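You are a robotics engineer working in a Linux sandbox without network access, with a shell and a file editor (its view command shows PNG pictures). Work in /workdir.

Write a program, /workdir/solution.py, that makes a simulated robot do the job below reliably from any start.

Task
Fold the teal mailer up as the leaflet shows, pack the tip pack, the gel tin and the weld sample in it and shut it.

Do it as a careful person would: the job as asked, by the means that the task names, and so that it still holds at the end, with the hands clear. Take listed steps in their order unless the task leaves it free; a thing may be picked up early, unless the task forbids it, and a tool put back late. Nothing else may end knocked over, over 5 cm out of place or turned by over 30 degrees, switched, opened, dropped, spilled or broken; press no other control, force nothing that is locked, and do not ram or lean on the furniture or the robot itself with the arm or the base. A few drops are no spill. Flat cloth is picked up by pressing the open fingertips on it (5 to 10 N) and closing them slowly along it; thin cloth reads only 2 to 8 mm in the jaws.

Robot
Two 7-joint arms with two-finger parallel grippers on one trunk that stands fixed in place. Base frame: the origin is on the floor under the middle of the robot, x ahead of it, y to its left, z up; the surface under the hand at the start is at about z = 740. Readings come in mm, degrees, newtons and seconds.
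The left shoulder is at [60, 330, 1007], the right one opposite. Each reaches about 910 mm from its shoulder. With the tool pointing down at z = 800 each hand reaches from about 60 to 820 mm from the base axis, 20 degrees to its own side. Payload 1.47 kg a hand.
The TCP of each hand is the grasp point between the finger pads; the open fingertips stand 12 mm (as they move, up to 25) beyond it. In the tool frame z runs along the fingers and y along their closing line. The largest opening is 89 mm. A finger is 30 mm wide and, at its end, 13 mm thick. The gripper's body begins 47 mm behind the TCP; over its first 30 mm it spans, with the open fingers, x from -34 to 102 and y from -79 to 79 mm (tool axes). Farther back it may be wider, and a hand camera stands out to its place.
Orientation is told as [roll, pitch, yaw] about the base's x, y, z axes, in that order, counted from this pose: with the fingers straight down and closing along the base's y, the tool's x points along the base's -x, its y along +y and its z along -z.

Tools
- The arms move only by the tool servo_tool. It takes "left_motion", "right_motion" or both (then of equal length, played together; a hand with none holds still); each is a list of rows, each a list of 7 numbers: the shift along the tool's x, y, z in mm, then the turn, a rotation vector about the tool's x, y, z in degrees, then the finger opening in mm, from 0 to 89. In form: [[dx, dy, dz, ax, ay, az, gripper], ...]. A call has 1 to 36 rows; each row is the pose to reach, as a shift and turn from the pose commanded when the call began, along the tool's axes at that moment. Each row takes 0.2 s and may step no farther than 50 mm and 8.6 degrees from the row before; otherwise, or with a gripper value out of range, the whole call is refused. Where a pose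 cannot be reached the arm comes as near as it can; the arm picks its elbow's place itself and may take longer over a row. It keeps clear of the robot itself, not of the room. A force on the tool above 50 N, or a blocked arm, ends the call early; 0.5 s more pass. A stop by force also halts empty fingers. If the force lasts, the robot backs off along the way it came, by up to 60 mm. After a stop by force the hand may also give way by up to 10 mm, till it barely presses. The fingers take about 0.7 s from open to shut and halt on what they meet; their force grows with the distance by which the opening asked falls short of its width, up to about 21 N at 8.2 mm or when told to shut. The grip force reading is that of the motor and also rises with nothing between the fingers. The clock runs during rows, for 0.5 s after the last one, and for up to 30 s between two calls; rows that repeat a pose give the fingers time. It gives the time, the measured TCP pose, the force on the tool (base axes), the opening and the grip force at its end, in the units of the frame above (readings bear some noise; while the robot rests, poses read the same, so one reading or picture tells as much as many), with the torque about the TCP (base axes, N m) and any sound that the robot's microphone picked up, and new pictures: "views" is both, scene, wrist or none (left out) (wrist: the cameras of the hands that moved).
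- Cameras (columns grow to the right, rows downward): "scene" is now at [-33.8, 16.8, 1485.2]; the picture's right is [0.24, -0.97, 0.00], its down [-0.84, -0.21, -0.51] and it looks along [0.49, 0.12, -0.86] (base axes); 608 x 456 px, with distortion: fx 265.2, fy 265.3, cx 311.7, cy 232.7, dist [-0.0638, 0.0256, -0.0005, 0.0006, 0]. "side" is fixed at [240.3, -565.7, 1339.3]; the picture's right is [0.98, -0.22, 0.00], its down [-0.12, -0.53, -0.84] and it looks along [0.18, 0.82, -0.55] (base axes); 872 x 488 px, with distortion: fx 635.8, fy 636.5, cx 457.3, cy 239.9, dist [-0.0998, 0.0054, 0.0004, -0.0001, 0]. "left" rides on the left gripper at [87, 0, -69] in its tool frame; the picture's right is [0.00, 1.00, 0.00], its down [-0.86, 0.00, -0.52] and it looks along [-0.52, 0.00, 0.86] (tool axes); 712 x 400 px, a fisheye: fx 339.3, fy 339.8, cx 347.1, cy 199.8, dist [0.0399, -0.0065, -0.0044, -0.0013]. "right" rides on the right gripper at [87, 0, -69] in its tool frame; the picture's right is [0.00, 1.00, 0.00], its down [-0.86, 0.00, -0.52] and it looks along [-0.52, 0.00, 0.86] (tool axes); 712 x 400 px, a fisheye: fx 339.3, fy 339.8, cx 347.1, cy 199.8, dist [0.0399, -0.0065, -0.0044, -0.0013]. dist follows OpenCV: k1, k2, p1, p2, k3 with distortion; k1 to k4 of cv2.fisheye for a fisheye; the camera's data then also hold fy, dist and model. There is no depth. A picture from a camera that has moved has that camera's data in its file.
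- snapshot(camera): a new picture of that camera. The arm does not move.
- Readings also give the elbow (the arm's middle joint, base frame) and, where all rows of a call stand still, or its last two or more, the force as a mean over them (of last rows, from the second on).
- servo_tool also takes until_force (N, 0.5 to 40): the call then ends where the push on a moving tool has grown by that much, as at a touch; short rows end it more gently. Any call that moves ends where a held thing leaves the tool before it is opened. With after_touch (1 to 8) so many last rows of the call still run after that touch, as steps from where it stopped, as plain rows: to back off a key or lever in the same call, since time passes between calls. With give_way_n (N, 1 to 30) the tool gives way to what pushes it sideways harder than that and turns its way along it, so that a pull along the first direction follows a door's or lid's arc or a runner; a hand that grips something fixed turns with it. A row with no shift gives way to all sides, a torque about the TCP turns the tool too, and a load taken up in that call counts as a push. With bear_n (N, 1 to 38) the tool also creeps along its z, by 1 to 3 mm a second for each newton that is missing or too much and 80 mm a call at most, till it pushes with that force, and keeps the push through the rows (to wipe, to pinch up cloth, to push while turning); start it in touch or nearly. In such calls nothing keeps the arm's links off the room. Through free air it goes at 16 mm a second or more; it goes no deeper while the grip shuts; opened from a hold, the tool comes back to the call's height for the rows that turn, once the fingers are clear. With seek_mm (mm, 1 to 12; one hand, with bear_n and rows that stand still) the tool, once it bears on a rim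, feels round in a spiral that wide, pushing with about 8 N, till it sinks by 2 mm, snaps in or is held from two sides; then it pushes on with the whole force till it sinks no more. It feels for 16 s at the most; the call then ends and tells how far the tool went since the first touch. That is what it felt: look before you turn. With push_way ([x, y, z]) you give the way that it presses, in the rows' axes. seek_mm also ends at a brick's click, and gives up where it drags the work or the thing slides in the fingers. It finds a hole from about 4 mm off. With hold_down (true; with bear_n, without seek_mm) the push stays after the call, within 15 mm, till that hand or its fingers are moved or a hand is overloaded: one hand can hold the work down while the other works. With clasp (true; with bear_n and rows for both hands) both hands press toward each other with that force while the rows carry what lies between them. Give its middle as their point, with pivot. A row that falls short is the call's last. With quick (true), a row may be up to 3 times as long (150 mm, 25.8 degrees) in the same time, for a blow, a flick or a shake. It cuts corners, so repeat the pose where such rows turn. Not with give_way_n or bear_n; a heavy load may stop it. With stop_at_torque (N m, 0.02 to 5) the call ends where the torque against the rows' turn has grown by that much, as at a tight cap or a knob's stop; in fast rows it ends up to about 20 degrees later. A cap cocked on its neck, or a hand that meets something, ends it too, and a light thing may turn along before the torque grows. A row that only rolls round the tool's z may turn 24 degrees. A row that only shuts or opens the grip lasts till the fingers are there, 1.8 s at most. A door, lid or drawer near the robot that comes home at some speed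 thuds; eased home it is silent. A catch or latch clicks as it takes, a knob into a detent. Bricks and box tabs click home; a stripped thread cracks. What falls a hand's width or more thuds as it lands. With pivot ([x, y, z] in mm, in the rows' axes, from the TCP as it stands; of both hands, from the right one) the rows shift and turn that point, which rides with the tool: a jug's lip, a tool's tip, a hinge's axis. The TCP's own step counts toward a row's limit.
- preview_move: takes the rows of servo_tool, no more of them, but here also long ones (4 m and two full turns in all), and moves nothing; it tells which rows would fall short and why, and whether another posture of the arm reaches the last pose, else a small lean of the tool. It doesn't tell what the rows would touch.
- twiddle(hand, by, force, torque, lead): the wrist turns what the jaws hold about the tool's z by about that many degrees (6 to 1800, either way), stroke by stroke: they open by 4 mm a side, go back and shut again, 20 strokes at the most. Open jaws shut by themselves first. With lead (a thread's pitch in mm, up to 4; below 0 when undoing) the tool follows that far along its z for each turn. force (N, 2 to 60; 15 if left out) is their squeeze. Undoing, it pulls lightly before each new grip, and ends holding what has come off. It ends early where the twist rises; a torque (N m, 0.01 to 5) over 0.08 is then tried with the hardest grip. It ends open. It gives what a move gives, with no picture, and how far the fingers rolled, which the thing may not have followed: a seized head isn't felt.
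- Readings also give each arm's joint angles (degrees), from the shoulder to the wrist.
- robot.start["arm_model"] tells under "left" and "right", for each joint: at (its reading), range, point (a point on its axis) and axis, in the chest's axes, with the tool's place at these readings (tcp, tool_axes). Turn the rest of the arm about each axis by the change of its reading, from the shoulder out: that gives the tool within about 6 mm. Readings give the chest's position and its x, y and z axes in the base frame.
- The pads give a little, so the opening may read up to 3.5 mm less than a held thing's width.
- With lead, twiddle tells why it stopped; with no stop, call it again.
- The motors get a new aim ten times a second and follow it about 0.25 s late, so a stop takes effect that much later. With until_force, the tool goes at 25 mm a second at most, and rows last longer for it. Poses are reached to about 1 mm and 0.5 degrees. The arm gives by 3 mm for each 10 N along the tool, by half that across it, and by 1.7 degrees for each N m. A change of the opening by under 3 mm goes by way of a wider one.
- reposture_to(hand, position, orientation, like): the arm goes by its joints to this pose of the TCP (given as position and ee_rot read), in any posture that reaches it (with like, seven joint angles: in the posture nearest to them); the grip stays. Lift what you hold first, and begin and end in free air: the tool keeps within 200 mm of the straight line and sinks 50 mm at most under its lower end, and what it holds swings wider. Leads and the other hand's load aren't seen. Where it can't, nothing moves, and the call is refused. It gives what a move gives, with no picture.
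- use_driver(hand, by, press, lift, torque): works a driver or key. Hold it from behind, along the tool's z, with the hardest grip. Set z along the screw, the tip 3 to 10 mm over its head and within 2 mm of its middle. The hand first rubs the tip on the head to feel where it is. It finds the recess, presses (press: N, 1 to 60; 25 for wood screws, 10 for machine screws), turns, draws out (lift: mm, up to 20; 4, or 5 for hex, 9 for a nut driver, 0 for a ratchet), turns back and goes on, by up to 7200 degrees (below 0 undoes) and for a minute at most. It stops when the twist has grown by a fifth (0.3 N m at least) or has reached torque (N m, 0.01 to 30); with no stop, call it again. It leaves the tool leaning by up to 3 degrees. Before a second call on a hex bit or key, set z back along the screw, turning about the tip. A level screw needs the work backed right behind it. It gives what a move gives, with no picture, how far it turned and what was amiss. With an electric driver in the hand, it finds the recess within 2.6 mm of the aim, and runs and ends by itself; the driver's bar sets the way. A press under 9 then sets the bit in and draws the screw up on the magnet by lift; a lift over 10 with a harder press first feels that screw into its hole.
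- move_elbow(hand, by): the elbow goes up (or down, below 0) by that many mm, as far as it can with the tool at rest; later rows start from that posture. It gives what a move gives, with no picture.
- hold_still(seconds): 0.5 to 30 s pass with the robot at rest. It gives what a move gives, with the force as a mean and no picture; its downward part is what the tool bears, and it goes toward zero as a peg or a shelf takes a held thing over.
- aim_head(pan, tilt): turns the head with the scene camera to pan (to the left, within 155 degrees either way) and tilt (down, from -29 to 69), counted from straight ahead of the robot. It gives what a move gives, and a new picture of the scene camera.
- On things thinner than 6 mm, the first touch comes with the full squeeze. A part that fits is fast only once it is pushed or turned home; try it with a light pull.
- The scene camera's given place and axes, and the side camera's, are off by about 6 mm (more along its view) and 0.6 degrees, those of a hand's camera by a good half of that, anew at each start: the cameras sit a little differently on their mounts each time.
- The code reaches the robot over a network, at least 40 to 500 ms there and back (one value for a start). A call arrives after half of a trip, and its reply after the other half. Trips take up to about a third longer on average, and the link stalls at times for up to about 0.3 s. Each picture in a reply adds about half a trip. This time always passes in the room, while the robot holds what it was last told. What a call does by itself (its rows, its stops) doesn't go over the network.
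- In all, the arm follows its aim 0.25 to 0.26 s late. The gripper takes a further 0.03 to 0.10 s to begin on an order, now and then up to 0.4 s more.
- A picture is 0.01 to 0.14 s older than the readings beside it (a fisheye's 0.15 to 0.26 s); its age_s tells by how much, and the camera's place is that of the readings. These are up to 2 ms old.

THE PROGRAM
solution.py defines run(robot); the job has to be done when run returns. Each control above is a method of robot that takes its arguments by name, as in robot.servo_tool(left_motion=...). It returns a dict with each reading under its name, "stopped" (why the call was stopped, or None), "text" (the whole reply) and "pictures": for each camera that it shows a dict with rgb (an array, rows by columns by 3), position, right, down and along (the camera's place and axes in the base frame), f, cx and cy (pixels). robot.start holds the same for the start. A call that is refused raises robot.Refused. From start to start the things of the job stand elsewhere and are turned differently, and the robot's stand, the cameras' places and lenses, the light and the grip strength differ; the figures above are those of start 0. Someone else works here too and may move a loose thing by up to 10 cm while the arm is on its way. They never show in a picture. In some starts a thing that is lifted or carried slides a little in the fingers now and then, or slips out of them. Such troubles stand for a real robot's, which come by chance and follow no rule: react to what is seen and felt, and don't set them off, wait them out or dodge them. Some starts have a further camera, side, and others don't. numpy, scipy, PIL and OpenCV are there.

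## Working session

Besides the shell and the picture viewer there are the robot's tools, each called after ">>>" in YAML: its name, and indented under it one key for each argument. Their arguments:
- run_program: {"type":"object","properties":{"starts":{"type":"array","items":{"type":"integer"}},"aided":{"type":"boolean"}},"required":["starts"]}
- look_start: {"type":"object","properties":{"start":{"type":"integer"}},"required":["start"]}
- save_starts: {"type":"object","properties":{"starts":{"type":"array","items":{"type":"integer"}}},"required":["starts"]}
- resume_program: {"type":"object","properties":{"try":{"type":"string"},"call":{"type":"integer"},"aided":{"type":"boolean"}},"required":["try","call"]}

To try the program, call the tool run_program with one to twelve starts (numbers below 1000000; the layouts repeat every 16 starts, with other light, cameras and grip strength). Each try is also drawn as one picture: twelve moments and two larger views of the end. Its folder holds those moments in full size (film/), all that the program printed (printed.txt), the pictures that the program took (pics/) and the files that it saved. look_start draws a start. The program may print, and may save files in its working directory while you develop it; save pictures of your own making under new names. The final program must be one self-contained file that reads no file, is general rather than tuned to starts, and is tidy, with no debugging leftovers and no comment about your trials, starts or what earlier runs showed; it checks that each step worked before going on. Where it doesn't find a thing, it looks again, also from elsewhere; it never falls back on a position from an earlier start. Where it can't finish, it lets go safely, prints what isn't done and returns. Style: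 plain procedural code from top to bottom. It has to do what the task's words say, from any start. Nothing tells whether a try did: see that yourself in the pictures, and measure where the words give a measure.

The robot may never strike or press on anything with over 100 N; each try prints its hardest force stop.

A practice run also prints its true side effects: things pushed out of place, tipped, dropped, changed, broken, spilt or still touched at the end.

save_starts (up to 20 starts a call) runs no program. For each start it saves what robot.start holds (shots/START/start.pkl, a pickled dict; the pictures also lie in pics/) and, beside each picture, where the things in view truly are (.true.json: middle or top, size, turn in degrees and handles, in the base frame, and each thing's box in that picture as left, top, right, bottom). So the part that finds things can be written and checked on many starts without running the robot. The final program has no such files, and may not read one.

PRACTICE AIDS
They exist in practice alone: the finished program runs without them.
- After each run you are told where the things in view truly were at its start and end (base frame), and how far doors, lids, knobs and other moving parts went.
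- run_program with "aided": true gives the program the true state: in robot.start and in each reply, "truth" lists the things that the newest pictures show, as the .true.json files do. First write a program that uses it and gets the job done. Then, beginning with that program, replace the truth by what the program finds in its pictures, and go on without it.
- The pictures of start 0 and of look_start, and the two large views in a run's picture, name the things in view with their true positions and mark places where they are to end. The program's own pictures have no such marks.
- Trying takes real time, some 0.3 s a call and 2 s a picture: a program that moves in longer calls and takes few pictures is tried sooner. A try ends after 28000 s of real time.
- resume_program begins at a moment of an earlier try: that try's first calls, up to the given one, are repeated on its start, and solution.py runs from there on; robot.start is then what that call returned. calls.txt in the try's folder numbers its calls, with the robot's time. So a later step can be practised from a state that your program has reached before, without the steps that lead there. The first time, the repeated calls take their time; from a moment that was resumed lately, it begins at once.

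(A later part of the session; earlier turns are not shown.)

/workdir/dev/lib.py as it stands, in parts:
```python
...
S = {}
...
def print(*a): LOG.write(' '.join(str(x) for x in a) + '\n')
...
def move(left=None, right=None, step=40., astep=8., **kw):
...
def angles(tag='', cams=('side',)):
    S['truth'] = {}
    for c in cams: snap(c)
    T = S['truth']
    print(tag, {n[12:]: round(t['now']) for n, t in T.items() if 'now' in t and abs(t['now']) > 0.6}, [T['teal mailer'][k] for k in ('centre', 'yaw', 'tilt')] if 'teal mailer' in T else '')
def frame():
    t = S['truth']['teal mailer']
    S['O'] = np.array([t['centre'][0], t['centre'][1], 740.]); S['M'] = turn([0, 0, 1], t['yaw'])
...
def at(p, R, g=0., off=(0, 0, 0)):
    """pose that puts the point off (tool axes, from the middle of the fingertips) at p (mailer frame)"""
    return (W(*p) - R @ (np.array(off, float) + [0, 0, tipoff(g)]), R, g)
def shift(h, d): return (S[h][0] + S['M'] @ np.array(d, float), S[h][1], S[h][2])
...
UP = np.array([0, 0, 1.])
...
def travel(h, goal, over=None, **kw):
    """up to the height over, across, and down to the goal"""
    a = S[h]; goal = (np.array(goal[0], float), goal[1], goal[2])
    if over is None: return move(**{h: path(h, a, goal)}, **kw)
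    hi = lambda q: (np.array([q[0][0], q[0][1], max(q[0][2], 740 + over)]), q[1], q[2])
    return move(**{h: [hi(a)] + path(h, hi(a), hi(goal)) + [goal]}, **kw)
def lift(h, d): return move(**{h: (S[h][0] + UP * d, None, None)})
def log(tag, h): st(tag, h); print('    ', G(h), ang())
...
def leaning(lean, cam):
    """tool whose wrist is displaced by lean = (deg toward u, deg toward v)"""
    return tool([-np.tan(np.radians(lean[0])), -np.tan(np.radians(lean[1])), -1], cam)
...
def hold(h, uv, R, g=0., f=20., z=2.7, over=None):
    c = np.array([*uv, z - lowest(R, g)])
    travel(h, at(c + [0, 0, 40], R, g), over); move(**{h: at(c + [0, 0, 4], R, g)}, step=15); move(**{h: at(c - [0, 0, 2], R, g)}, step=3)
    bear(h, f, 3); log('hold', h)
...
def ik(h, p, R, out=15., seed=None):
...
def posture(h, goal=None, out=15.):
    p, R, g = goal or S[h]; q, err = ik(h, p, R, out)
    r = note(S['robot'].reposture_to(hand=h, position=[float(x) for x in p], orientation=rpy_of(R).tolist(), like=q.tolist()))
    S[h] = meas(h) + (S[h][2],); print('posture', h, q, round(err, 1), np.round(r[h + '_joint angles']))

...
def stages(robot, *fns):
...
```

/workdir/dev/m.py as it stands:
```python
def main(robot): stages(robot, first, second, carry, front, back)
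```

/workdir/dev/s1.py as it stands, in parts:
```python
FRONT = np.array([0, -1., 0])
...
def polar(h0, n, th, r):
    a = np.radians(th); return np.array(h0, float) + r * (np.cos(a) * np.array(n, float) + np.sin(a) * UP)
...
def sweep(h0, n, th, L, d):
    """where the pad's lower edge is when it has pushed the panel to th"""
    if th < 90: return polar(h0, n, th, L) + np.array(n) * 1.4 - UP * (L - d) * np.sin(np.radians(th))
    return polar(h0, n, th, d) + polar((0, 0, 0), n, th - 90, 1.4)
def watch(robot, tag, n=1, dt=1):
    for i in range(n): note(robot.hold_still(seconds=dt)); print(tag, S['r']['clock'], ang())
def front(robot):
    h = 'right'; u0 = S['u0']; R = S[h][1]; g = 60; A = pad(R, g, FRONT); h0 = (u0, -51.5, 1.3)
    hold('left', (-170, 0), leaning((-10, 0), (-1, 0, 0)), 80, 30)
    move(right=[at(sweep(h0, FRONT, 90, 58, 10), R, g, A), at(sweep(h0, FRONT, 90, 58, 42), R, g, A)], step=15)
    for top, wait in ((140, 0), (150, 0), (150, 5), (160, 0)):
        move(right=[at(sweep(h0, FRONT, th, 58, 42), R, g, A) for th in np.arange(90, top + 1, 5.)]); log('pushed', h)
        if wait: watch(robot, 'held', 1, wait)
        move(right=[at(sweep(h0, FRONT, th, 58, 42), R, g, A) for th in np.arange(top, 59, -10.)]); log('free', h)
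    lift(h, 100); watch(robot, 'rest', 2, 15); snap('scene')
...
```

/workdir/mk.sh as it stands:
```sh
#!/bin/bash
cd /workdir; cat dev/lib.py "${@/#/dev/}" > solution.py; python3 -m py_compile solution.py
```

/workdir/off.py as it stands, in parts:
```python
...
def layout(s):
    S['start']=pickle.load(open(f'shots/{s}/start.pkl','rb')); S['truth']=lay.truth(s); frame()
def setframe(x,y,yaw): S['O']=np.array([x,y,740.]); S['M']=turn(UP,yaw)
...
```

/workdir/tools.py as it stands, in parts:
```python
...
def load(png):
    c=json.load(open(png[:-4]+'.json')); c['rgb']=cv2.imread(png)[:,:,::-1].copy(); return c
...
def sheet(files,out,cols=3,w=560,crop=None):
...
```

View /workdir/v.png

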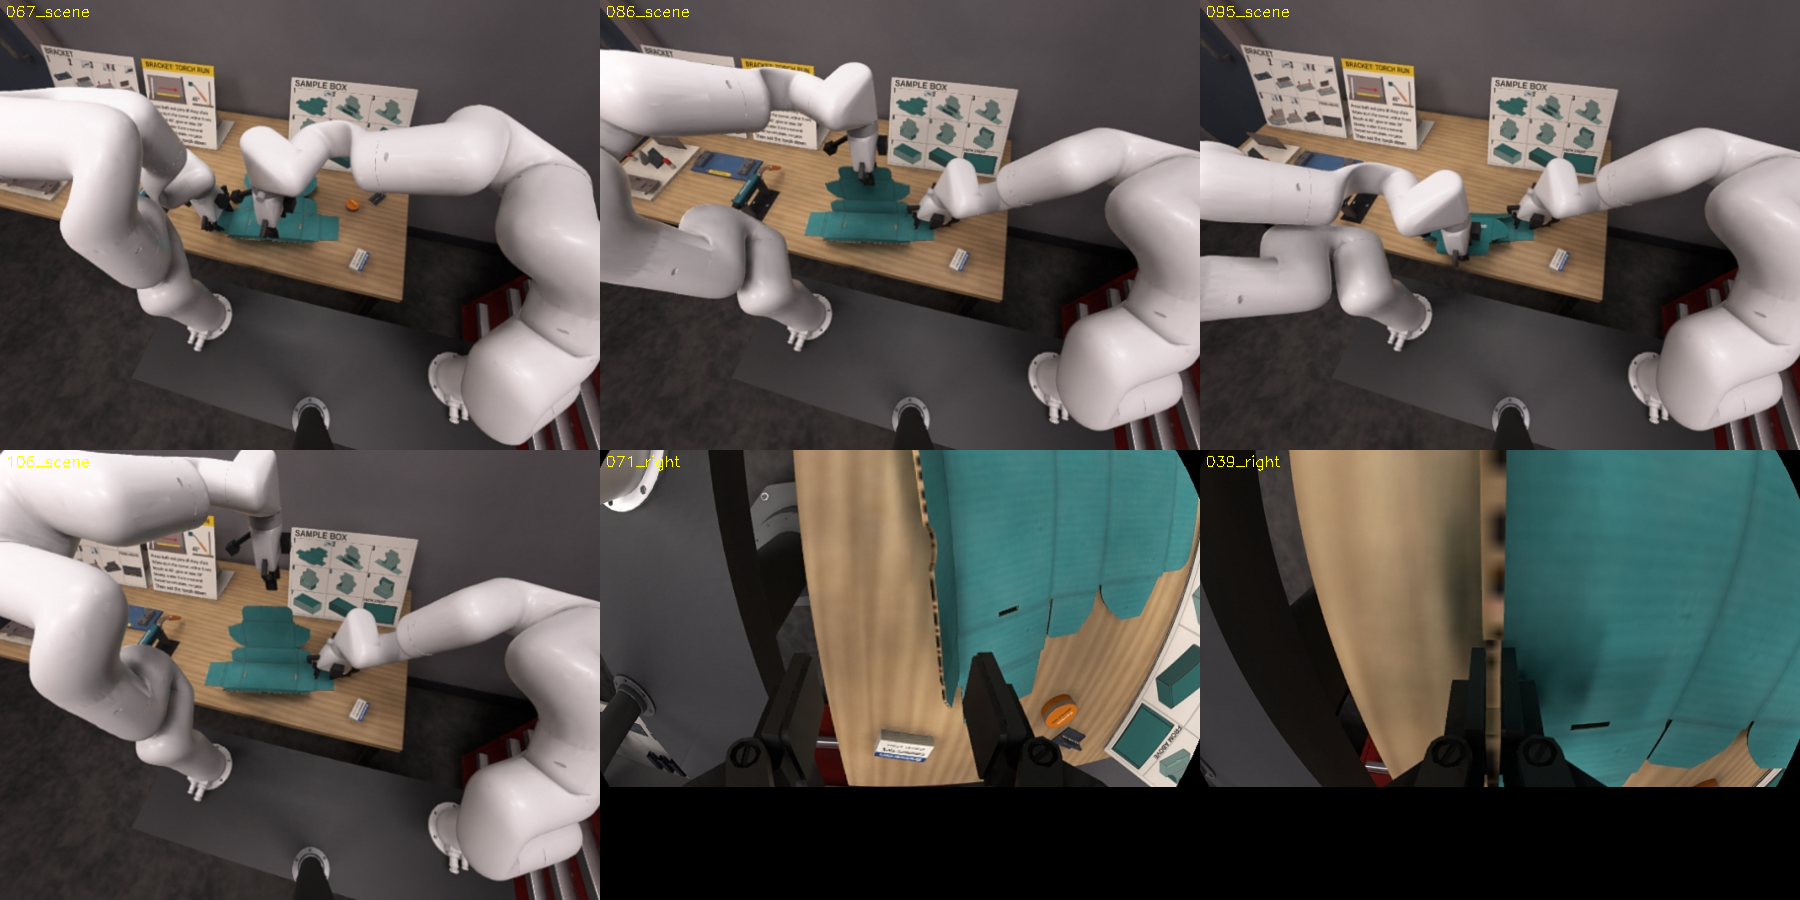

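View /workdir/runs/025_start0/film.png

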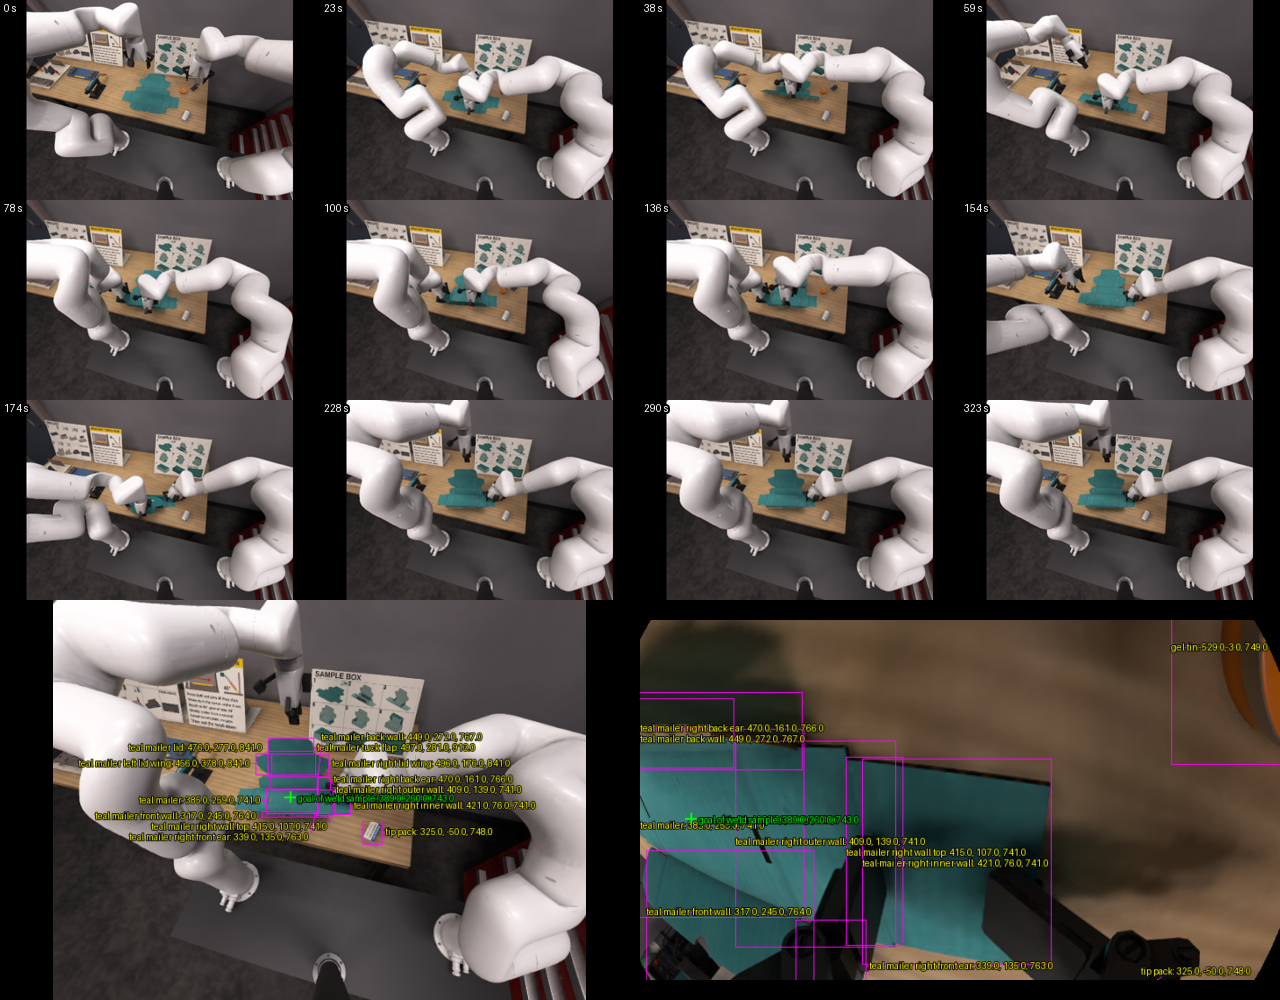

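```bash
cd /workdir && sed -n 1,30p lay.py && python3 - <<'E'
s=open('dev/s1.py').read()
s=s[:s.index('def front(robot)')]
s+='''
def corner(R, n):
    """tool offset of the closed fingertips' corner that leads along n"""
    d = R.T @ S['M'] @ np.array(n, float)
    return np.array([0, 9 * np.sign(d[1]), 0]) if abs(d[1]) > abs(d[0]) else np.array([15 * np.sign(d[0]), 0, 0])
def face(h0, n, th, d): return polar(h0, n, th, d) + polar((0, 0, 0), n, th - 90, 1.4)
def front(robot):
    h = 'right'; u0 = S['u0']; h0 = (u0, -51.5, 1.3)
    Rh = leaning((-30, 20), (0, 1, 0))
    travel('left', at((u0, 36, 150), Rh, 0)); posture('left', out=35)
    hold('left', (u0, 36), Rh)
    move(right=[(None, None, 40)] * 2 + [(S[h][0] + UP * 65, None, 40)])
    R = leaning((0, -20), (-1, 0, 0)); A = corner(R, -FRONT)
    move(right=[at((u0, -110, 70), R, 0, A), at((u0, -110, 30), R, 0, A), at((u0, -110, 30), R, 0, A)])
    for top, wait in ((140, 1), (140, 10), (150, 1), (150, 10)):
        move(right=[at(face(h0, FRONT, th, 46), R, 0, A) for th in np.arange(50, top + 1, 10.)]); log('pushed', h)
        watch(robot, 'held', 1, wait)
        move(right=[at(face(h0, FRONT, th, 46), R, 0, A) for th in np.arange(top, 49, -10.)]); log('free', h)
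    move(right=shift(h, (0, -10, 100))); lift('left', 150); angles('front'); frame()
def back(robot):
    move(left=shift('left', (-60, 100, 50)))
    hold('right', (185, 0), leaning((10, 0), (1, 0, 0)), 60, 25, over=150)
    h = 'left'; n = -FRONT; R = leaning((-10, 10), (-1, 0, 0)); A = corner(R, FRONT); h0 = (30, 51.5, 1.3)
    travel(h, at((30, 265, 130), R, 0, A), 200); move(left=at((30, 265, 45), R, 0, A)); log('behind', h)
    move(left=[at(sweep(h0, n, th, 205, 180) - UP * max(0, 60 - th) / 4, R, 0, A) for th in np.arange(20, 91, 5.)]); log('up', h)
    d = lambda th: np.interp(th, [100, 125, 138, 145], [180, 120, 70, 50])
    for top, wait in ((150, 1), (150, 10)):
        move(left=[at(face(h0, n, th, d(th)), R, 0, A) for th in np.arange(90, top + 1, 5.)]); log('pushed', h)
        watch(robot, 'held', 1, wait); angles('held')
        move(left=[at(face(h0, n, th, d(th)), R, 0, A) for th in np.arange(top, 59, -5.)]); log('free', h)
    lift(h, 100); lift('right', 100); angles('back'); frame()
'''
open('dev/s1.py','w').write(s)
E
./mk.sh s1.py m.py; ./rs 25 carry
```

```text
import json,glob,numpy as np,cv2,tools
def truth(s):
    T={}
    for f in glob.glob(f'shots/{s}/pics/*.true.json'):
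        t=json.load(open(f)); L=t if isinstance(t,list) else t.get('things',t)
        for x in L: T[x['name']]=x
    return T
HALF=[(0,-109.5),(112,-107),(138,-92),(138,-55),(151,-52),(215,-45.5),(215,45.5),(151,52),(138,55),(138,92),(112,107),(90,109),(110,130),(123,160),(123,188),(83,202),(78,250),(60,260),(0,260)]
OUT=np.array(HALF+[(-u,v) for u,v in HALF[::-1]])
if __name__=='__main__':
  ims=[]
  for s in range(16):
    T=truth(s); c=tools.load(f'shots/{s}/pics/000_scene.png'); k=.36
    im=tools.ortho(c,(0,0),-90,(-750,400),(100,900),740,k)
    P=lambda x,y:(int((750-y)*k),int((900-x)*k))
    m=T['teal mailer']; a=np.radians(m['yaw']); Rm=np.array([[np.cos(a),-np.sin(a)],[np.sin(a),np.cos(a)]])
    cv2.polylines(im,[np.array([P(*(Rm@q+m['centre'][:2])) for q in OUT])],True,(0,255,255),1)
    for n in ('tip pack','gel tin','weld sample'):
        if n in T: cv2.circle(im,P(*T[n]['centre'][:2]),10,(0,0,255),1)
    cv2.putText(im,f"{s} {m['centre'][:2]} {m['yaw']}",(3,14),0,.45,(255,255,255),1); ims.append(im)
  cv2.imwrite('tmp/a.png',np.vstack([np.hstack(ims[i:i+4]) for i in range(0,16,4)]))
try 025_start0 call (0.0, 32)
```

>>> resume_program:
  try: "025_start0"
  call: 32
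  aided: true

```text
start 0: the program ran to its end; ended at 172 s after 42 calls; force stops 1, the hardest at 53 N; side effects: sample box lid is still touched; sample box right inner is still touched; picture: runs/026_start0/film.png
truly, at the start (base frame, mm): teal mailer middle [403.0, 233.0, 741.0], turned -86.0 degrees; tip pack middle [325.0, -50.0, 748.0], turned 165.0 degrees; teal mailer inside top [407.0, 234.0, 743.0], turned -86.0 degrees; gel tin middle [529.0, 3.0, 749.0], turned -124.0 degrees; weld sample middle [588.0, -79.0, 749.0], turned 147.0 degrees; teal mailer right inner wall middle [416.0, 48.0, 741.0], turned to -0.0 degrees (shut 90.0, open 0.0); teal mailer right wall top middle [414.0, 79.0, 741.0], turned to -0.0 degrees (shut 90.0, open 0.0); teal mailer right outer wall middle [412.0, 111.0, 741.0], turned to -0.0 degrees (shut 90.0, open 0.0); teal mailer right back ear middle [490.0, 127.0, 741.0], turned to 0.0 degrees (shut 90.0, open 0.0); teal mailer back wall middle [483.0, 239.0, 741.0], turned to -0.0 degrees (shut 90.0, open 0.0); teal mailer left back ear middle [474.0, 351.0, 741.0], turned to 0.0 degrees (shut 90.0, open 0.0); teal mailer left outer wall middle [394.0, 356.0, 741.0], turned to -0.0 degrees (shut 90.0, open 0.0); teal mailer right front ear middle [332.0, 116.0, 741.0], turned to -0.0 degrees (shut 90.0, open 0.0); teal mailer lid middle [562.0, 245.0, 741.0], turned to -0.0 degrees (shut 90.0, open 0.0); teal mailer left wall top middle [392.0, 388.0, 741.0], turned to -0.0 degrees (shut 90.0, open 0.0); teal mailer front wall middle [323.0, 228.0, 741.0], turned to 0.0 degrees (shut 90.0, open 0.0)
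truly, at the end (base frame, mm): teal mailer middle [361.0, 243.0, 741.0], turned -89.0 degrees; tip pack middle [325.0, -50.0, 748.0], turned 165.0 degrees; teal mailer inside top [365.0, 243.0, 743.0], turned -89.0 degrees; gel tin middle [529.0, 3.0, 749.0], turned -124.0 degrees; weld sample middle [588.0, -79.0, 749.0], turned 147.0 degrees; teal mailer right inner wall middle [362.0, 57.0, 741.0], turned to 0.2 degrees (shut 90.0, open 0.0); teal mailer right wall top middle [362.0, 88.0, 742.0], turned to -0.2 degrees (shut 90.0, open 0.0); teal mailer lid middle [399.0, 243.0, 786.0], turned to 129.5 degrees (shut 90.0, open 0.0); teal mailer back wall middle [431.0, 244.0, 764.0], turned to 49.9 degrees (shut 90.0, open 0.0); teal mailer right outer wall middle [362.0, 120.0, 742.0], turned to 0.0 degrees (shut 90.0, open 0.0); teal mailer right lid wing middle [400.0, 140.0, 786.0], turned to 0.1 degrees (shut 90.0, open 0.0); teal mailer tuck flap middle [325.0, 243.0, 795.0], turned to -17.1 degrees (shut 90.0, open 0.0); teal mailer right front ear middle [306.0, 130.0, 769.0], turned to -5.5 degrees (shut 90.0, open 0.0); teal mailer right back ear middle [431.0, 131.0, 762.0], turned to -0.9 degrees (shut 90.0, open 0.0); teal mailer front wall middle [307.0, 242.0, 770.0], turned to 85.5 degrees (shut 90.0, open 0.0); teal mailer left lid wing middle [398.0, 346.0, 786.0], turned to 0.1 degrees (shut 90.0, open 0.0)
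truly, parts that move: teal mailer right inner wall turns from 90 (shut) to 0 (open) degrees: -0 at the start, -0.2 to 0.4 on the way, 0.2 at the end; teal mailer right wall top turns from 90 (shut) to 0 (open) degrees: -0 at the start, -0.4 to -0 on the way, -0.2 at the end; teal mailer right outer wall turns from 90 (shut) to 0 (open) degrees: -0 at the start, -0 to 1.7 on the way, 0 at the end; teal mailer right back ear turns from 90 (shut) to 0 (open) degrees: 0 at the start, -10.9 to 0.2 on the way, -0.9 at the end; teal mailer back wall turns from 90 (shut) to 0 (open) degrees: -0 at the start, -0 to 141.6 on the way, 49.9 at the end; teal mailer left back ear turns from 90 (shut) to 0 (open) degrees: 0 at the start, -10.9 to 0.1 on the way, -10.9 at the end; teal mailer left outer wall turns from 90 (shut) to 0 (open) degrees: -0 at the start, -0 to 0.7 on the way, 0.2 at the end; teal mailer right front ear turns from 90 (shut) to 0 (open) degrees: -0 at the start, -16.8 to -0 on the way, -5.5 at the end
```

```bash
cd /workdir && ./lg
```

```text
== /workdir/runs/026_start0
posture left [ 89.6 -33.2 -81.1 134.4  -0.5  63.6   9.4] 0.0 [ 89. -31. -81. 134.   2.  64.   7.]
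hold left tip [45.6 35.9  7.5] F [-2.3 -6.5 22.5] q [ 116  -38 -114  139   -7   43    4] sw34  
     (0.0, 16.9, [-0.01, -0.01, -0.02]) ({'front wall': 88, 'back wall': 20, 'right outer wall': 1}, [[361.0, 240.0, 742.0], -90.0, 1])
pushed right tip [ 43.7 -30.1  29.9] F [ 1.5 -6.3  3.1] q [ 54  33  17 105 -42  43   8] sw9  
     (0.1, 16.6, [-0.04, 0.06, -0.03]) ({'front wall': 135, 'back wall': 19, 'right front ear': -2, 'right outer wall': 1, 'left front ear': -2}, [[362.0, 240.0, 745.0], -90.0, 4])
held 82.8 ({'front wall': 136, 'back wall': 19, 'right front ear': -3, 'right outer wall': 1, 'left front ear': -3}, [[363.0, 240.0, 745.0], -90.0, 4])
free right tip [ 45.  -90.9  32.6] F [ 0.5 -0.3  0.4] q [ 58  30  18 110 -42  44  15] sw8  
     (0.1, 16.3, [0.01, 0.01, 0.02]) ({'back wall': 19, 'front wall': 75, 'right front ear': -1, 'right outer wall': 1}, [[363.0, 240.0, 742.0], -90.0, 0])
pushed right tip [ 44.6 -27.2  29.6] F [ 2.6 -4.4  2. ] q [ 54  33  16 105 -42  43   8] sw8  
     (0.1, 17.0, [-0.04, 0.07, -0.02]) ({'back wall': 19, 'front wall': 135, 'right front ear': -2, 'right outer wall': 1, 'left front ear': -1}, [[363.0, 240.0, 742.0], -90.0, 0])
held 99.3 ({'back wall': 19, 'front wall': 135, 'right front ear': -2, 'right outer wall': 1, 'left front ear': -2}, [[363.0, 240.0, 742.0], -90.0, 0])
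free right tip [ 45.2 -91.4  32. ] F [-0.4  0.   0.5] q [ 58  30  18 110 -43  44  15] sw8  
     (0.1, 16.4, [0.02, 0.02, 0.03]) ({'back wall': 19, 'front wall': 80, 'right front ear': -1, 'right outer wall': 1}, [[363.0, 240.0, 742.0], -90.0, 0])
pushed right tip [ 44.5 -22.7  27.1] F [ 5.3 -5.7  8.8] q [ 53  34  16 105 -43  43   8] sw8  
     (0.1, 16.7, [-0.08, -0.04, -0.05]) ({'back wall': 19, 'front wall': 140, 'right front ear': -9, 'left front ear': -9}, [[363.0, 240.0, 741.0], -90.0, 0])
held 107.0 ({'back wall': 19, 'front wall': 142, 'right front ear': -15, 'left front ear': -15}, [[364.0, 240.0, 741.0], -90.0, 0])
free right tip [ 45.  -90.9  33.2] F [-0.1 -0.1  0.1] q [ 58  30  18 110 -42  44  15] sw8  
     (0.1, 17.0, [-0.02, 0.0, -0.02]) ({'back wall': 19, 'front wall': 83, 'right front ear': -1}, [[364.0, 240.0, 742.0], -90.0, 0])
pushed right tip [ 45.  -22.3  27. ] F [ 4.4 -5.6  8.6] q [ 53  34  16 105 -43  42   8] sw8  
     (0.1, 16.8, [-0.06, -0.04, -0.05]) ({'back wall': 19, 'front wall': 140, 'right front ear': -9, 'left front ear': -9}, [[364.0, 240.0, 741.0], -90.0, 0])
held 123.9 ({'back wall': 19, 'front wall': 142, 'right front ear': -17, 'left front ear': -17}, [[364.0, 240.0, 741.0], -90.0, 0])
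free right tip [ 45.3 -90.6  32.5] F [ 0.5  0.6 -1.5] q [ 58  30  18 110 -43  44  15] sw8  
     (0.1, 16.7, [0.03, 0.01, -0.01]) ({'back wall': 19, 'front wall': 85, 'right front ear': -5}, [[364.0, 240.0, 742.0], -90.0, 0])
front {'front wall': 85, 'right front ear': -5, 'back wall': 20, 'left front ear': -5} [[366.0, 241.0, 759.0], -90.0, 19]
== checkpoint front 132.0
hold right tip [184.4   1.1   3.7] F [ 7.6 -3.9 24.4] q [ 44  21   6 130  11  22 130] sw2  
     (64.5, 9.2, [-0.4, 0.45, 0.06]) ({'right front ear': -5, 'front wall': 85, 'back wall': 20}, [[363.0, 242.0, 742.0], -90.0, 0])
behind left tip [ 30.8 275.6  43.1] F [-0.2 -1.1 -0.2] q [ 158  -49 -139   83  -20   66  110] sw29  
     (0.0, 16.8, [0.01, -0.02, 0.02]) ({'right front ear': -5, 'front wall': 85}, [[363.0, 242.0, 742.0], -90.0, 0])
up left tip [ 32.5  61.8 179.4] F [-0.9  0.7  0.4] q [ 131   14 -123  128   24   71   86] sw-13  
     (0.0, 17.0, [-0.02, 0.0, -0.04]) ({'tuck flap': 4, 'right front ear': -5, 'lid': 18, 'back wall': 76, 'front wall': 85}, [[362.0, 242.0, 742.0], -90.0, 0])
pushed left tip [31.  21.6 30.7] F [-0.6  2.2 12.3] q [ 125   -5 -112  147   11   39   95] sw4  
     (0.0, 16.8, [0.13, 0.07, -0.05]) ({'back wall': 139, 'lid': 7, 'right back ear': -4, 'front wall': 85, 'right front ear': -5, 'tuck flap': 1, 'left back ear': -4}, [[361.0, 242.0, 741.0], -90.0, 0])
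held 161.6 ({'back wall': 141, 'lid': 7, 'right back ear': -10, 'front wall': 85, 'right front ear': -5, 'tuck flap': 1, 'left back ear': -10}, [[361.0, 242.0, 741.0], -90.0, 0])
held {'back wall': 142, 'lid': 7, 'right back ear': -11, 'front wall': 85, 'right front ear': -5, 'tuck flap': 1, 'left back ear': -11} [[361.0, 242.0, 741.0], -90.0, 0]
free left tip [ 30.5 152.2 156.7] F [ 0.7 -0.   0.4] q [ 133  -19 -119  112   -5   66  107] sw18  
     (0.0, 16.9, [0.03, 0.03, -0.02]) ({'tuck flap': 1, 'right back ear': -1, 'right front ear': -5, 'lid': 7, 'back wall': 78, 'front wall': 85}, [[360.0, 243.0, 742.0], -89.0, 0])
  !! left err 36.9 2.9 stopped in row 15 (left hand): the force on the tool passed 
ABORT
 left tip [29.5 46.5 50.2] F [0.  1.9 6.3] q [ 115   -5 -102  144    9   41   97] sw4 stopped in row 15  
 right tip [182.5   1.8   5.3] F [-0.7  0.2  0.4] q [ 43  21   7 130  12  22 129] sw2 stopped in row 15  
abort {'lid': 130, 'back wall': 50, 'tuck flap': -17, 'right back ear': -1, 'right front ear': -6, 'front wall': 86} [[361.0, 243.0, 741.0], -89.0, 0]
```

```bash
cd /workdir && cat off.py; python3 -c "
import pickle
s=pickle.load(open('shots/0/start.pkl','rb'))
print(s['arm_model']['left']['range'], s['arm_model']['right']['range'])
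print(s['arm_model']['left']['point'], s['arm_model']['left']['tcp'])
"; ls runs/026_start0/pics
```

```text
import pickle,builtins,os,lay
os.chdir('/workdir/tmp'); exec(open('/workdir/dev/lib.py').read()); os.chdir('/workdir'); print=builtins.print
def layout(s):
    S['start']=pickle.load(open(f'shots/{s}/start.pkl','rb')); S['truth']=lay.truth(s); frame()
def setframe(x,y,yaw): S['O']=np.array([x,y,740.]); S['M']=turn(UP,yaw)
def spheres(h,q,g=50):
    p,R,P=fk(h,q); out=[]
    def seg(a,b,r,n=6): out.extend((*(a+(b-a)*t),r) for t in np.linspace(0,1,n))
    seg(P[0]-[0,0,250],P[0],65); seg(P[0],P[2],62); seg(P[2],P[3],62,2); seg(P[3],P[4],58,8); seg(P[4],P[6],50,3); seg(P[6]-R[:,2]*110,P[6],45,4)
    T=lambda *a:p+R@np.array(a,float)
    seg(T(0,-30,-75),T(0,30,-75),36,3); seg(T(0,-15,-115),T(0,15,-115),38,2); seg(T(-42,0,-85),T(-42,0,-105),20,2); seg(T(30,0,-110),T(87,0,-72),14,4); seg(T(87,0,-72),T(87,0,-72),20,1)
    for s in (-1,1): seg(T(0,s*(g/2+30),-40),T(0,s*(g/2+5),8),15,4)
    return np.array(out)
def clear(ql,qr,gl=0,gr=50):
    a,b=spheres('left',ql,gl),spheres('right',qr,gr); D=np.linalg.norm(a[:,None,:3]-b[None,:,:3],axis=2)-a[:,None,3]-b[None,:,3]
    i,j=np.unravel_index(D.argmin(),D.shape); return int(D.min()),int(i),int(j)
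[[-175.0, 175.0], [-116.0, 118.0], [-175.0, 175.0], [-3.0, 181.0], [-175.0, 175.0], [-95.0, 178.0], [-175.0, 175.0]] [[-175.0, 175.0], [-116.0, 118.0], [-175.0, 175.0], [-3.0, 181.0], [-175.0, 175.0], [-95.0, 178.0], [-175.0, 175.0]]
[[60.0, 330.0, 0.0], [60.0, 330.0, 0.0], [-8.5, 429.6, 266.9], [39.9, 418.1, 283.6], [371.7, 303.3, 273.2], [371.7, 303.3, 273.2], [441.9, 274.2, 176.2]] [441.9, 274.2, 26.4]
074_side.json
074_side.png
092_side.json
092_side.png
096_side.json
096_side.png
097_scene.json
097_scene.png
```

```bash
cd /workdir && python3 -c "
import tools
d='runs/026_start0/pics/'
tools.sheet([d+x for x in ['074_side.png','092_side.png','096_side.png']],'v.png',2,872)
"; cat > t1.py <<'E'
exec(open('off.py').read()); layout(0)
for x0,y0,yaw in ((360,240,-90),(400,240,-90),(380,200,-105),(380,240,-120)):
  setframe(x0,y0,yaw); print(x0,y0,yaw)
  for cam,lean in (((0,-1,0),0),((0,1,0),-28)):
   for out in (0,30,50):
    row=[]; seed=None
    for u in (-200,-130,-60):
        R=leaning((-8,lean),cam); p=at((u,0,30),R,50)[0]; q,e=ik('left',p,R,out,seed); seed=q; row.append(f'{q.round().astype(int)} e{e:.0f}')
    print('  ',cam,out,*row)
E
python3 t1.py
```

```text
360 240 -90
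   (0, -1, 0) 0 [-24  -5   0 156  13  33 145] e0 [-11 -10   0 161  15  31 155] e0 [  2 -11   0 163  17  29 167] e0
   (0, -1, 0) 30 [ 49 -22 -79 155 -25  35 173] e0 [ 38 -15 -54 161  -9  31 173] e0 [ 20 -12 -20 163   9  28 173] e0
   (0, -1, 0) 50 [ 49 -22 -79 155 -25  36 173] e0 [ 38 -15 -54 161  -9  31 173] e0 [ 20 -12 -20 163   9  28 173] e0
   (0, 1, 0) 0 [ -21  -12    0  167   89   16 -104] e0 [  -1  -14    0  169  110    8 -107] e0 [  13  -11    0  163  146    1 -130] e0
   (0, 1, 0) 30 [ 34 -26 -61 174  45  -4 -73] e0 [ 59 -34 -64 177  63 -22 -72] e0 [ 88 -35 -72 179  59 -36 -50] e0
   (0, 1, 0) 50 [ 34 -26 -62 174  43  -4 -71] e0 [ 72 -52 -76 173  74 -40 -90] e0 [ 96 -51 -80 176  66 -51 -63] e0
400 240 -90
   (0, -1, 0) 0 [-21   1   0 149  13  34 147] e0 [-10  -3   0 153  15  32 157] e0 [  2  -4   0 155  16  29 167] e0
   (0, -1, 0) 30 [-111   19   86  149  -21   35  173] e0 [-115   12  101  154   -7   31  173] e0 [-133    5  134  155    9   29  173] e0
   (0, -1, 0) 50 [-111   19   85  149  -21   35  173] e0 [-115   12  101  154   -7   31  173] e0 [-133    5  133  155    9   29  173] e0
   (0, 1, 0) 0 [ -17   -5    0  160   91   15 -103] e0 [  -1   -6    0  161  110    8 -108] e0 [  12   -4    0  157  139    2 -125] e0
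   (0, 1, 0) 30 [ 56 -23 -76 166  55  -6 -77] e0 [ 73 -31 -76 170  61 -22 -70] e0 [ 95 -30 -80 172  57 -32 -51] e0
   (0, 1, 0) 50 [ 56 -24 -76 166  57  -7 -80] e0 [ 82 -51 -82 165  74 -39 -90] e0 [101 -50 -85 168  67 -49 -68] e0
380 200 -105
   (0, -1, 0) 0 [-13   4   0 144  12  36 142] e0 [ -4   0   1 150  14  33 150] e0 [  9  -3   0 154  16  31 160] e0
   (0, -1, 0) 30 [-94  24  78 143 -27  39 171] e0 [-95  17  88 150 -17  34 173] e0 [-100    9  106  154   -2   30  173] e0
   (0, -1, 0) 50 [-94  26  78 143 -30  40 173] e0 [-95  17  88 150 -17  34 173] e0 [-100    9  106  154   -2   30  173] e0
   (0, 1, 0) 0 [ -12   -2    0  156   82   19 -102] e0 [   3   -5    0  161   97   13 -104] e0 [  19   -6    0  160  118    6 -111] e0
   (0, 1, 0) 30 [ 67 -23 -86 164  25  -1 -61] e0 [ 81 -28 -78 163  76 -14 -93] e0 [ 95 -31 -78 171  58 -25 -63] e0
   (0, 1, 0) 50 [ 68 -22 -84 163  39   0 -72] e0 [  89  -50  -84  160   83  -34 -108] e0 [103 -50 -83 166  71 -42 -82] e0
380 240 -120
   (0, -1, 0) 0 [-14  13   0 132   9  41 129] e0 [ -6   6   0 141  11  38 135] e0 [  3   0   0 149  13  35 142] e0
   (0, -1, 0) 30 [-75  27  61 131 -26  45 155] e0 [-85  31  77 140 -35  44 169] e0 [-88  24  87 148 -29  38 173] e0
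   (0, -1, 0) 50 [-76  29  63 130 -28  45 157] e0 [-87  36  79 139 -41  47 173] e0 [-88  24  87 148 -29  38 173] e0
   (0, 1, 0) 0 [ -19    8    0  144   62   29 -103] e0 [  -9    1    0  154   72   24 -104] e0 [   4   -6    0  161   84   18 -104] e0
   (0, 1, 0) 30 [-95  26  72 149  13  13 -68] e0 [-105   27   84  160   -2    6  -51] e0 [-105   30   79  165  -60    2    1] e0
   (0, 1, 0) 50 [-103   40   72  148  -34   16  -33] e1 [-110   51   77  154  -70   22   -1] e0 [-110   50   79  161  -85   21   18] e0
```

View /workdir/v.png

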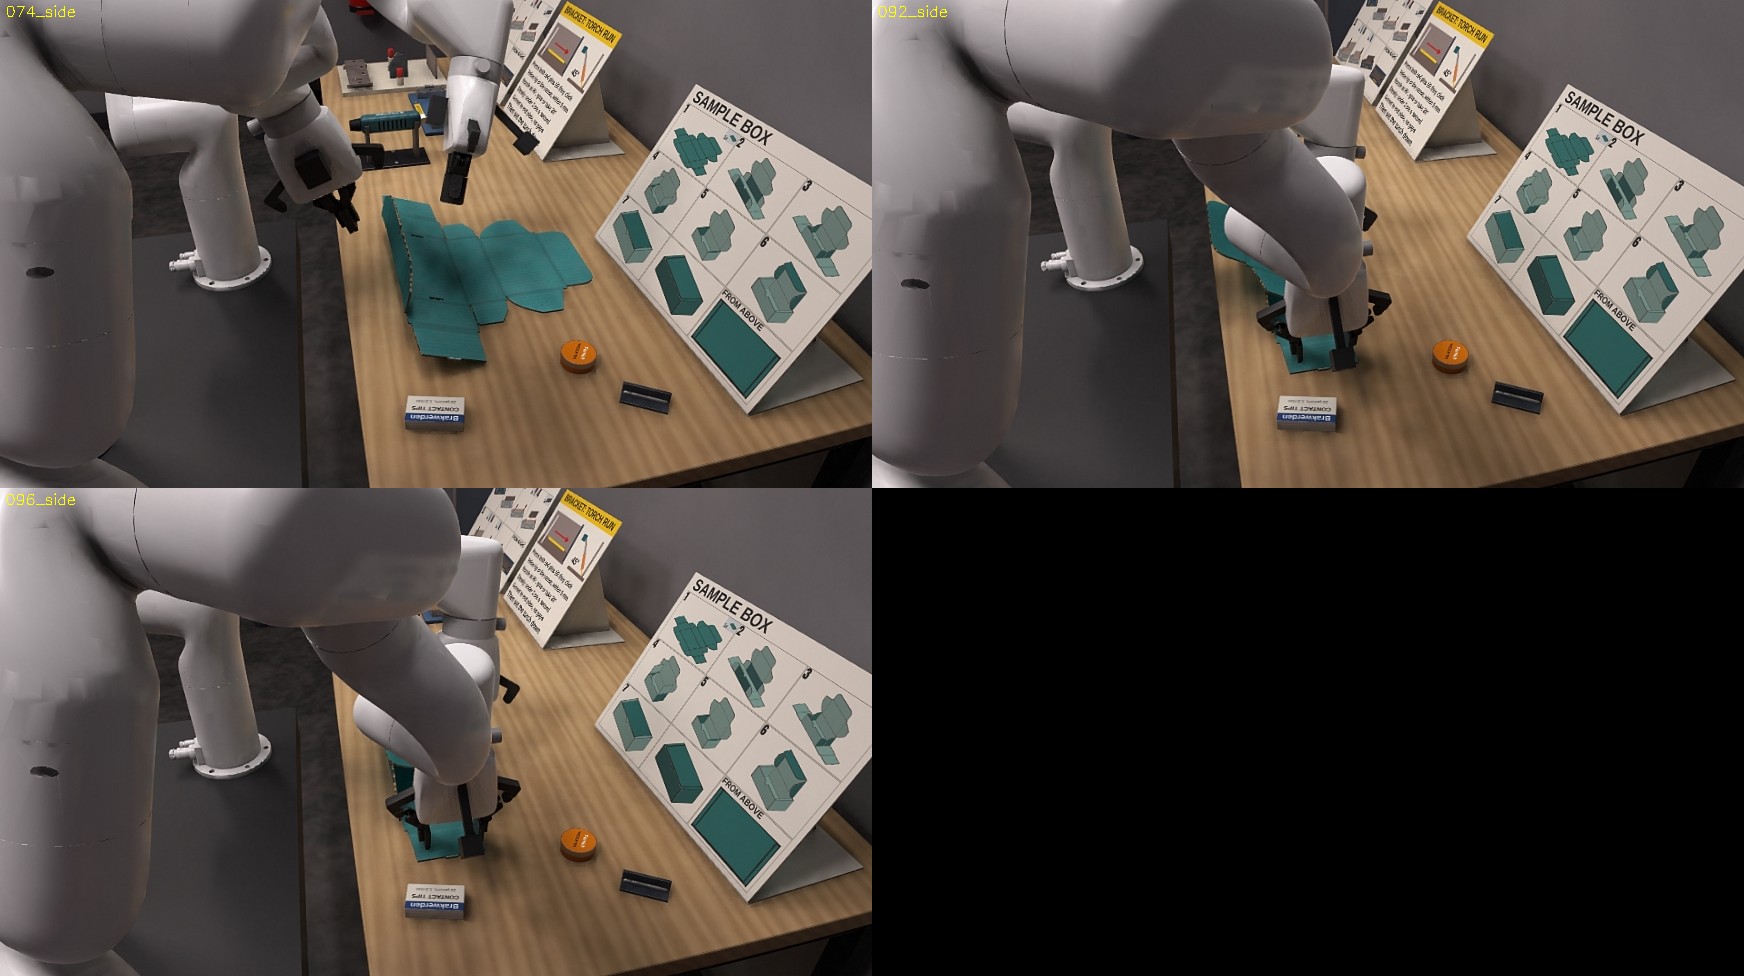

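```bash
cd /workdir && python3 - <<'E'
s=open('dev/s1.py').read()
s=s[:s.index('def front(robot)')]
s+='''
def front(robot):
    h = 'right'; u0 = S['u0']; h0 = (u0, -51.5, 1.3)
    Rh = leaning((-30, 20), (0, 1, 0))
    travel('left', at((u0, 36, 150), Rh, 0)); posture('left', out=35)
    hold('left', (u0, 36), Rh)
    move(right=[(None, None, 40)] * 2 + [(S[h][0] + UP * 65, None, 40)])
    R = leaning((0, -20), (-1, 0, 0)); A = corner(R, -FRONT)
    move(right=[at((u0, -110, 70), R, 0, A), at((u0, -110, 30), R, 0, A), at((u0, -110, 30), R, 0, A)])
    move(right=[at(face(h0, FRONT, th, 46), R, 0, A) for th in np.arange(50, 151, 10.)]); log('pushed', h)
    watch(robot, 'held', 1, 10)
    move(right=[at(face(h0, FRONT, th, 46), R, 0, A) for th in np.arange(150, 59, -10.)]); log('free', h)
    move(right=shift(h, (0, -10, 80)))
    hold('right', (185, 0), leaning((10, 0), (1, 0, 0)), 50, 25, over=130)
    lift('left', 150)
def back(robot):
    h = 'left'; n = -FRONT; u = 30; h0 = (u, 51.5, 1.3)
    lean = lambda th: leaning((-10, np.interp(th, [30, 90], [0, 25])), (-1, 0, 0))
    R = lean(0); A = corner(R, FRONT)
    travel(h, at((u, 262, 130), R, 0, A), 200); move(left=at((u, 262, 45), R, 0, A)); log('behind', h)
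    way = [at(sweep(h0, n, th, 205, 180) - UP * max(0, 60 - th) / 4, lean(th), 0, A) for th in np.arange(20, 66, 5.)]
    way += [at(face(h0, n, th, np.interp(th, [70, 100], [178, 160])), lean(th), 0, A) for th in np.arange(70, 131, 5.)]
    move(left=way); log('up', h); watch(robot, 'held', 1, 2); R = lean(90)
    move(left=[at(face(h0, n, th, 160), R, 0, A) for th in (120, 110, 105)]); log('eased', h)
    move(left=at(face(h0, n, 103, 85), R, 0, A), step=20); log('slid', h)
    move(left=[at(face(h0, n, th, 85), R, 0, A) for th in np.arange(105, 141, 5.)]); log('over', h)
    move(left=[at(face(h0, n, th, d), R, 0, A) for th, d in ((141, 70), (143, 55), (148, 50), (150, 50))]); log('pushed', h)
    watch(robot, 'held', 1, 10)
    move(left=[at(face(h0, n, th, d), R, 0, A) for th, d in ((140, 50), (130, 50), (120, 55), (110, 55), (100, 55), (90, 55), (80, 55), (70, 65))]); log('free', h)
    move(left=shift(h, (0, 40, 180))); lift('right', 100); angles('back', ('right', 'left')); frame()
def side_of(h): return 1 if h == 'right' else -1
def other(h): return 'left' if h == 'right' else 'right'
def hold_base(h, f=25):
    s = side_of(h); R = leaning((10 * s, 0), (s, 0, 0))
    travel(h, at((62 * s, -5, 160), R, 0), 250)
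    if h == 'left': posture(h, out=20)
    hold(h, (62 * s, -5), R, 0, f)
def touch(p, R, d):
    """closed fingertips whose leading corner along d lies in the plane through p"""
    d = np.array(d, float); t = R.T @ S['M'] @ d
    return at(np.array(p) - d * (15 * abs(t[0]) + 9 * abs(t[1]) + 1.4), R, 0)
def ear_pose(s, e, al):
    a = np.radians(al); r = np.interp(al, [0, 80, 95, 125], [40, 31, 31, 40])
    lean = (s * np.interp(al, [10, 70, 120], [35, 25, 18]), np.interp(al, [10, 70], [0, -22])) if e > 0 else (15 * s, 0)
    return touch((s * (90 + r * np.cos(a)), e * (54.5 - r * np.sin(a)), 30), leaning(lean, FRONT), (-s * np.sin(a), -e * np.cos(a), 0))
def ear(h, e, top=145, wait=6):
    s = side_of(h); p, R, g = ear_pose(s, e, -15)
    travel(h, (p - R[:, 2] * 70, R, 0), 130); move(**{h: (p, R, 0)}); log('by ear', h)
    move(**{h: [ear_pose(s, e, al) for al in np.arange(-5, top + 1, 10.)]}); log('ear', h)
    watch(S['robot'], 'held', 1, wait)
    move(**{h: [ear_pose(s, e, al) for al in np.arange(top, 94, -10.)]}); move(**{h: shift(h, (20 * s, 0, 0))}); move(**{h: shift(h, (30 * s, -15, 60))}); log('free', h)
def ears(h):
    s = side_of(h); hold_base(other(h))
    travel(h, at((200 * s, 0, 150), leaning((25 * s, 0), FRONT), 0), 250)
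    if h == 'left': posture(h, out=0)
    ear(h, 1); ear(h, -1); angles('ears', (h,)); lift(other(h), 150)
def ears_r(robot): ears('right')
def ears_l(robot): ears('left')
'''
open('dev/s1.py','w').write(s)
open('dev/m.py','w').write("def main(robot): stages(robot, first, second, carry, front, back, ears_r, ears_l)\n")
E
./mk.sh s1.py m.py; ./rs 25 carry
```

```text
try 025_start0 call (0.0, 32)
```

>>> resume_program:
  try: "025_start0"
  call: 32
  aided: true

```text
start 0: the program ran to its end; ended at 284 s after 87 calls; force stops 0; side effects: none; picture: runs/027_start0/film.png
truly, at the start (base frame, mm): teal mailer middle [403.0, 233.0, 741.0], turned -86.0 degrees; tip pack middle [325.0, -50.0, 748.0], turned 165.0 degrees; teal mailer inside top [407.0, 234.0, 743.0], turned -86.0 degrees; gel tin middle [529.0, 3.0, 749.0], turned -124.0 degrees; weld sample middle [588.0, -79.0, 749.0], turned 147.0 degrees; teal mailer right inner wall middle [416.0, 48.0, 741.0], turned to -0.0 degrees (shut 90.0, open 0.0); teal mailer right wall top middle [414.0, 79.0, 741.0], turned to -0.0 degrees (shut 90.0, open 0.0); teal mailer right outer wall middle [412.0, 111.0, 741.0], turned to -0.0 degrees (shut 90.0, open 0.0); teal mailer right back ear middle [490.0, 127.0, 741.0], turned to 0.0 degrees (shut 90.0, open 0.0); teal mailer back wall middle [483.0, 239.0, 741.0], turned to -0.0 degrees (shut 90.0, open 0.0); teal mailer left back ear middle [474.0, 351.0, 741.0], turned to 0.0 degrees (shut 90.0, open 0.0); teal mailer left outer wall middle [394.0, 356.0, 741.0], turned to -0.0 degrees (shut 90.0, open 0.0); teal mailer right front ear middle [332.0, 116.0, 741.0], turned to -0.0 degrees (shut 90.0, open 0.0); teal mailer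 lid middle [562.0, 245.0, 741.0], turned to -0.0 degrees (shut 90.0, open 0.0); teal mailer left wall top middle [392.0, 388.0, 741.0], turned to -0.0 degrees (shut 90.0, open 0.0); teal mailer front wall middle [323.0, 228.0, 741.0], turned to 0.0 degrees (shut 90.0, open 0.0)
truly, at the end (base frame, mm): teal mailer middle [366.0, 246.0, 741.0], turned -89.0 degrees; tip pack middle [325.0, -50.0, 748.0], turned 165.0 degrees; teal mailer inside top [370.0, 246.0, 743.0], turned -89.0 degrees; gel tin middle [529.0, 3.0, 749.0], turned -124.0 degrees; weld sample middle [588.0, -79.0, 749.0], turned 147.0 degrees; teal mailer left front ear middle [327.0, 336.0, 774.0], turned to 87.0 degrees (shut 90.0, open 0.0); teal mailer left wall top middle [364.0, 401.0, 742.0], turned to 0.0 degrees (shut 90.0, open 0.0); teal mailer left outer wall middle [364.0, 368.0, 742.0], turned to 0.1 degrees (shut 90.0, open 0.0); teal mailer left inner wall middle [363.0, 432.0, 742.0], turned to 0.0 degrees (shut 90.0, open 0.0); teal mailer right lid wing middle [463.0, 144.0, 840.0], turned to 0.9 degrees (shut 90.0, open 0.0); teal mailer right front ear middle [329.0, 153.0, 774.0], turned to 84.6 degrees (shut 90.0, open 0.0); teal mailer lid middle [462.0, 247.0, 840.0], turned to 0.1 degrees (shut 90.0, open 0.0); teal mailer left back ear middle [431.0, 359.0, 765.0], turned to -9.5 degrees (shut 90.0, open 0.0); teal mailer left lid wing middle [460.0, 350.0, 840.0], turned to 0.1 degrees (shut 90.0, open 0.0); teal mailer tuck flap middle [497.0, 247.0, 906.0], turned to -11.6 degrees (shut 90.0, open 0.0); teal mailer front wall middle [306.0, 245.0, 769.0], turned to 73.8 degrees (shut 90.0, open 0.0)
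truly, parts that move: teal mailer right inner wall turns from 90 (shut) to 0 (open) degrees: -0 at the start, -0 to 0.4 on the way, 0.2 at the end; teal mailer right wall top turns from 90 (shut) to 0 (open) degrees: -0 at the start, -0.4 to -0 on the way, -0.3 at the end; teal mailer right outer wall turns from 90 (shut) to 0 (open) degrees: -0 at the start, -0 to 2.3 on the way, 0.4 at the end; teal mailer right back ear turns from 90 (shut) to 0 (open) degrees: 0 at the start, -22.8 to 0.2 on the way, -9.2 at the end; teal mailer back wall turns from 90 (shut) to 0 (open) degrees: -0 at the start, -0 to 146 on the way, 65.1 at the end; teal mailer left back ear turns from 90 (shut) to 0 (open) degrees: 0 at the start, -22.8 to 0.1 on the way, -9.5 at the end; teal mailer left outer wall turns from 90 (shut) to 0 (open) degrees: -0 at the start, -0 to 1.8 on the way, 0.1 at the end; teal mailer right front ear turns from 90 (shut) to 0 (open) degrees: -0 at the start, -7.2 to 144 on the way, 84.6 at the end
```

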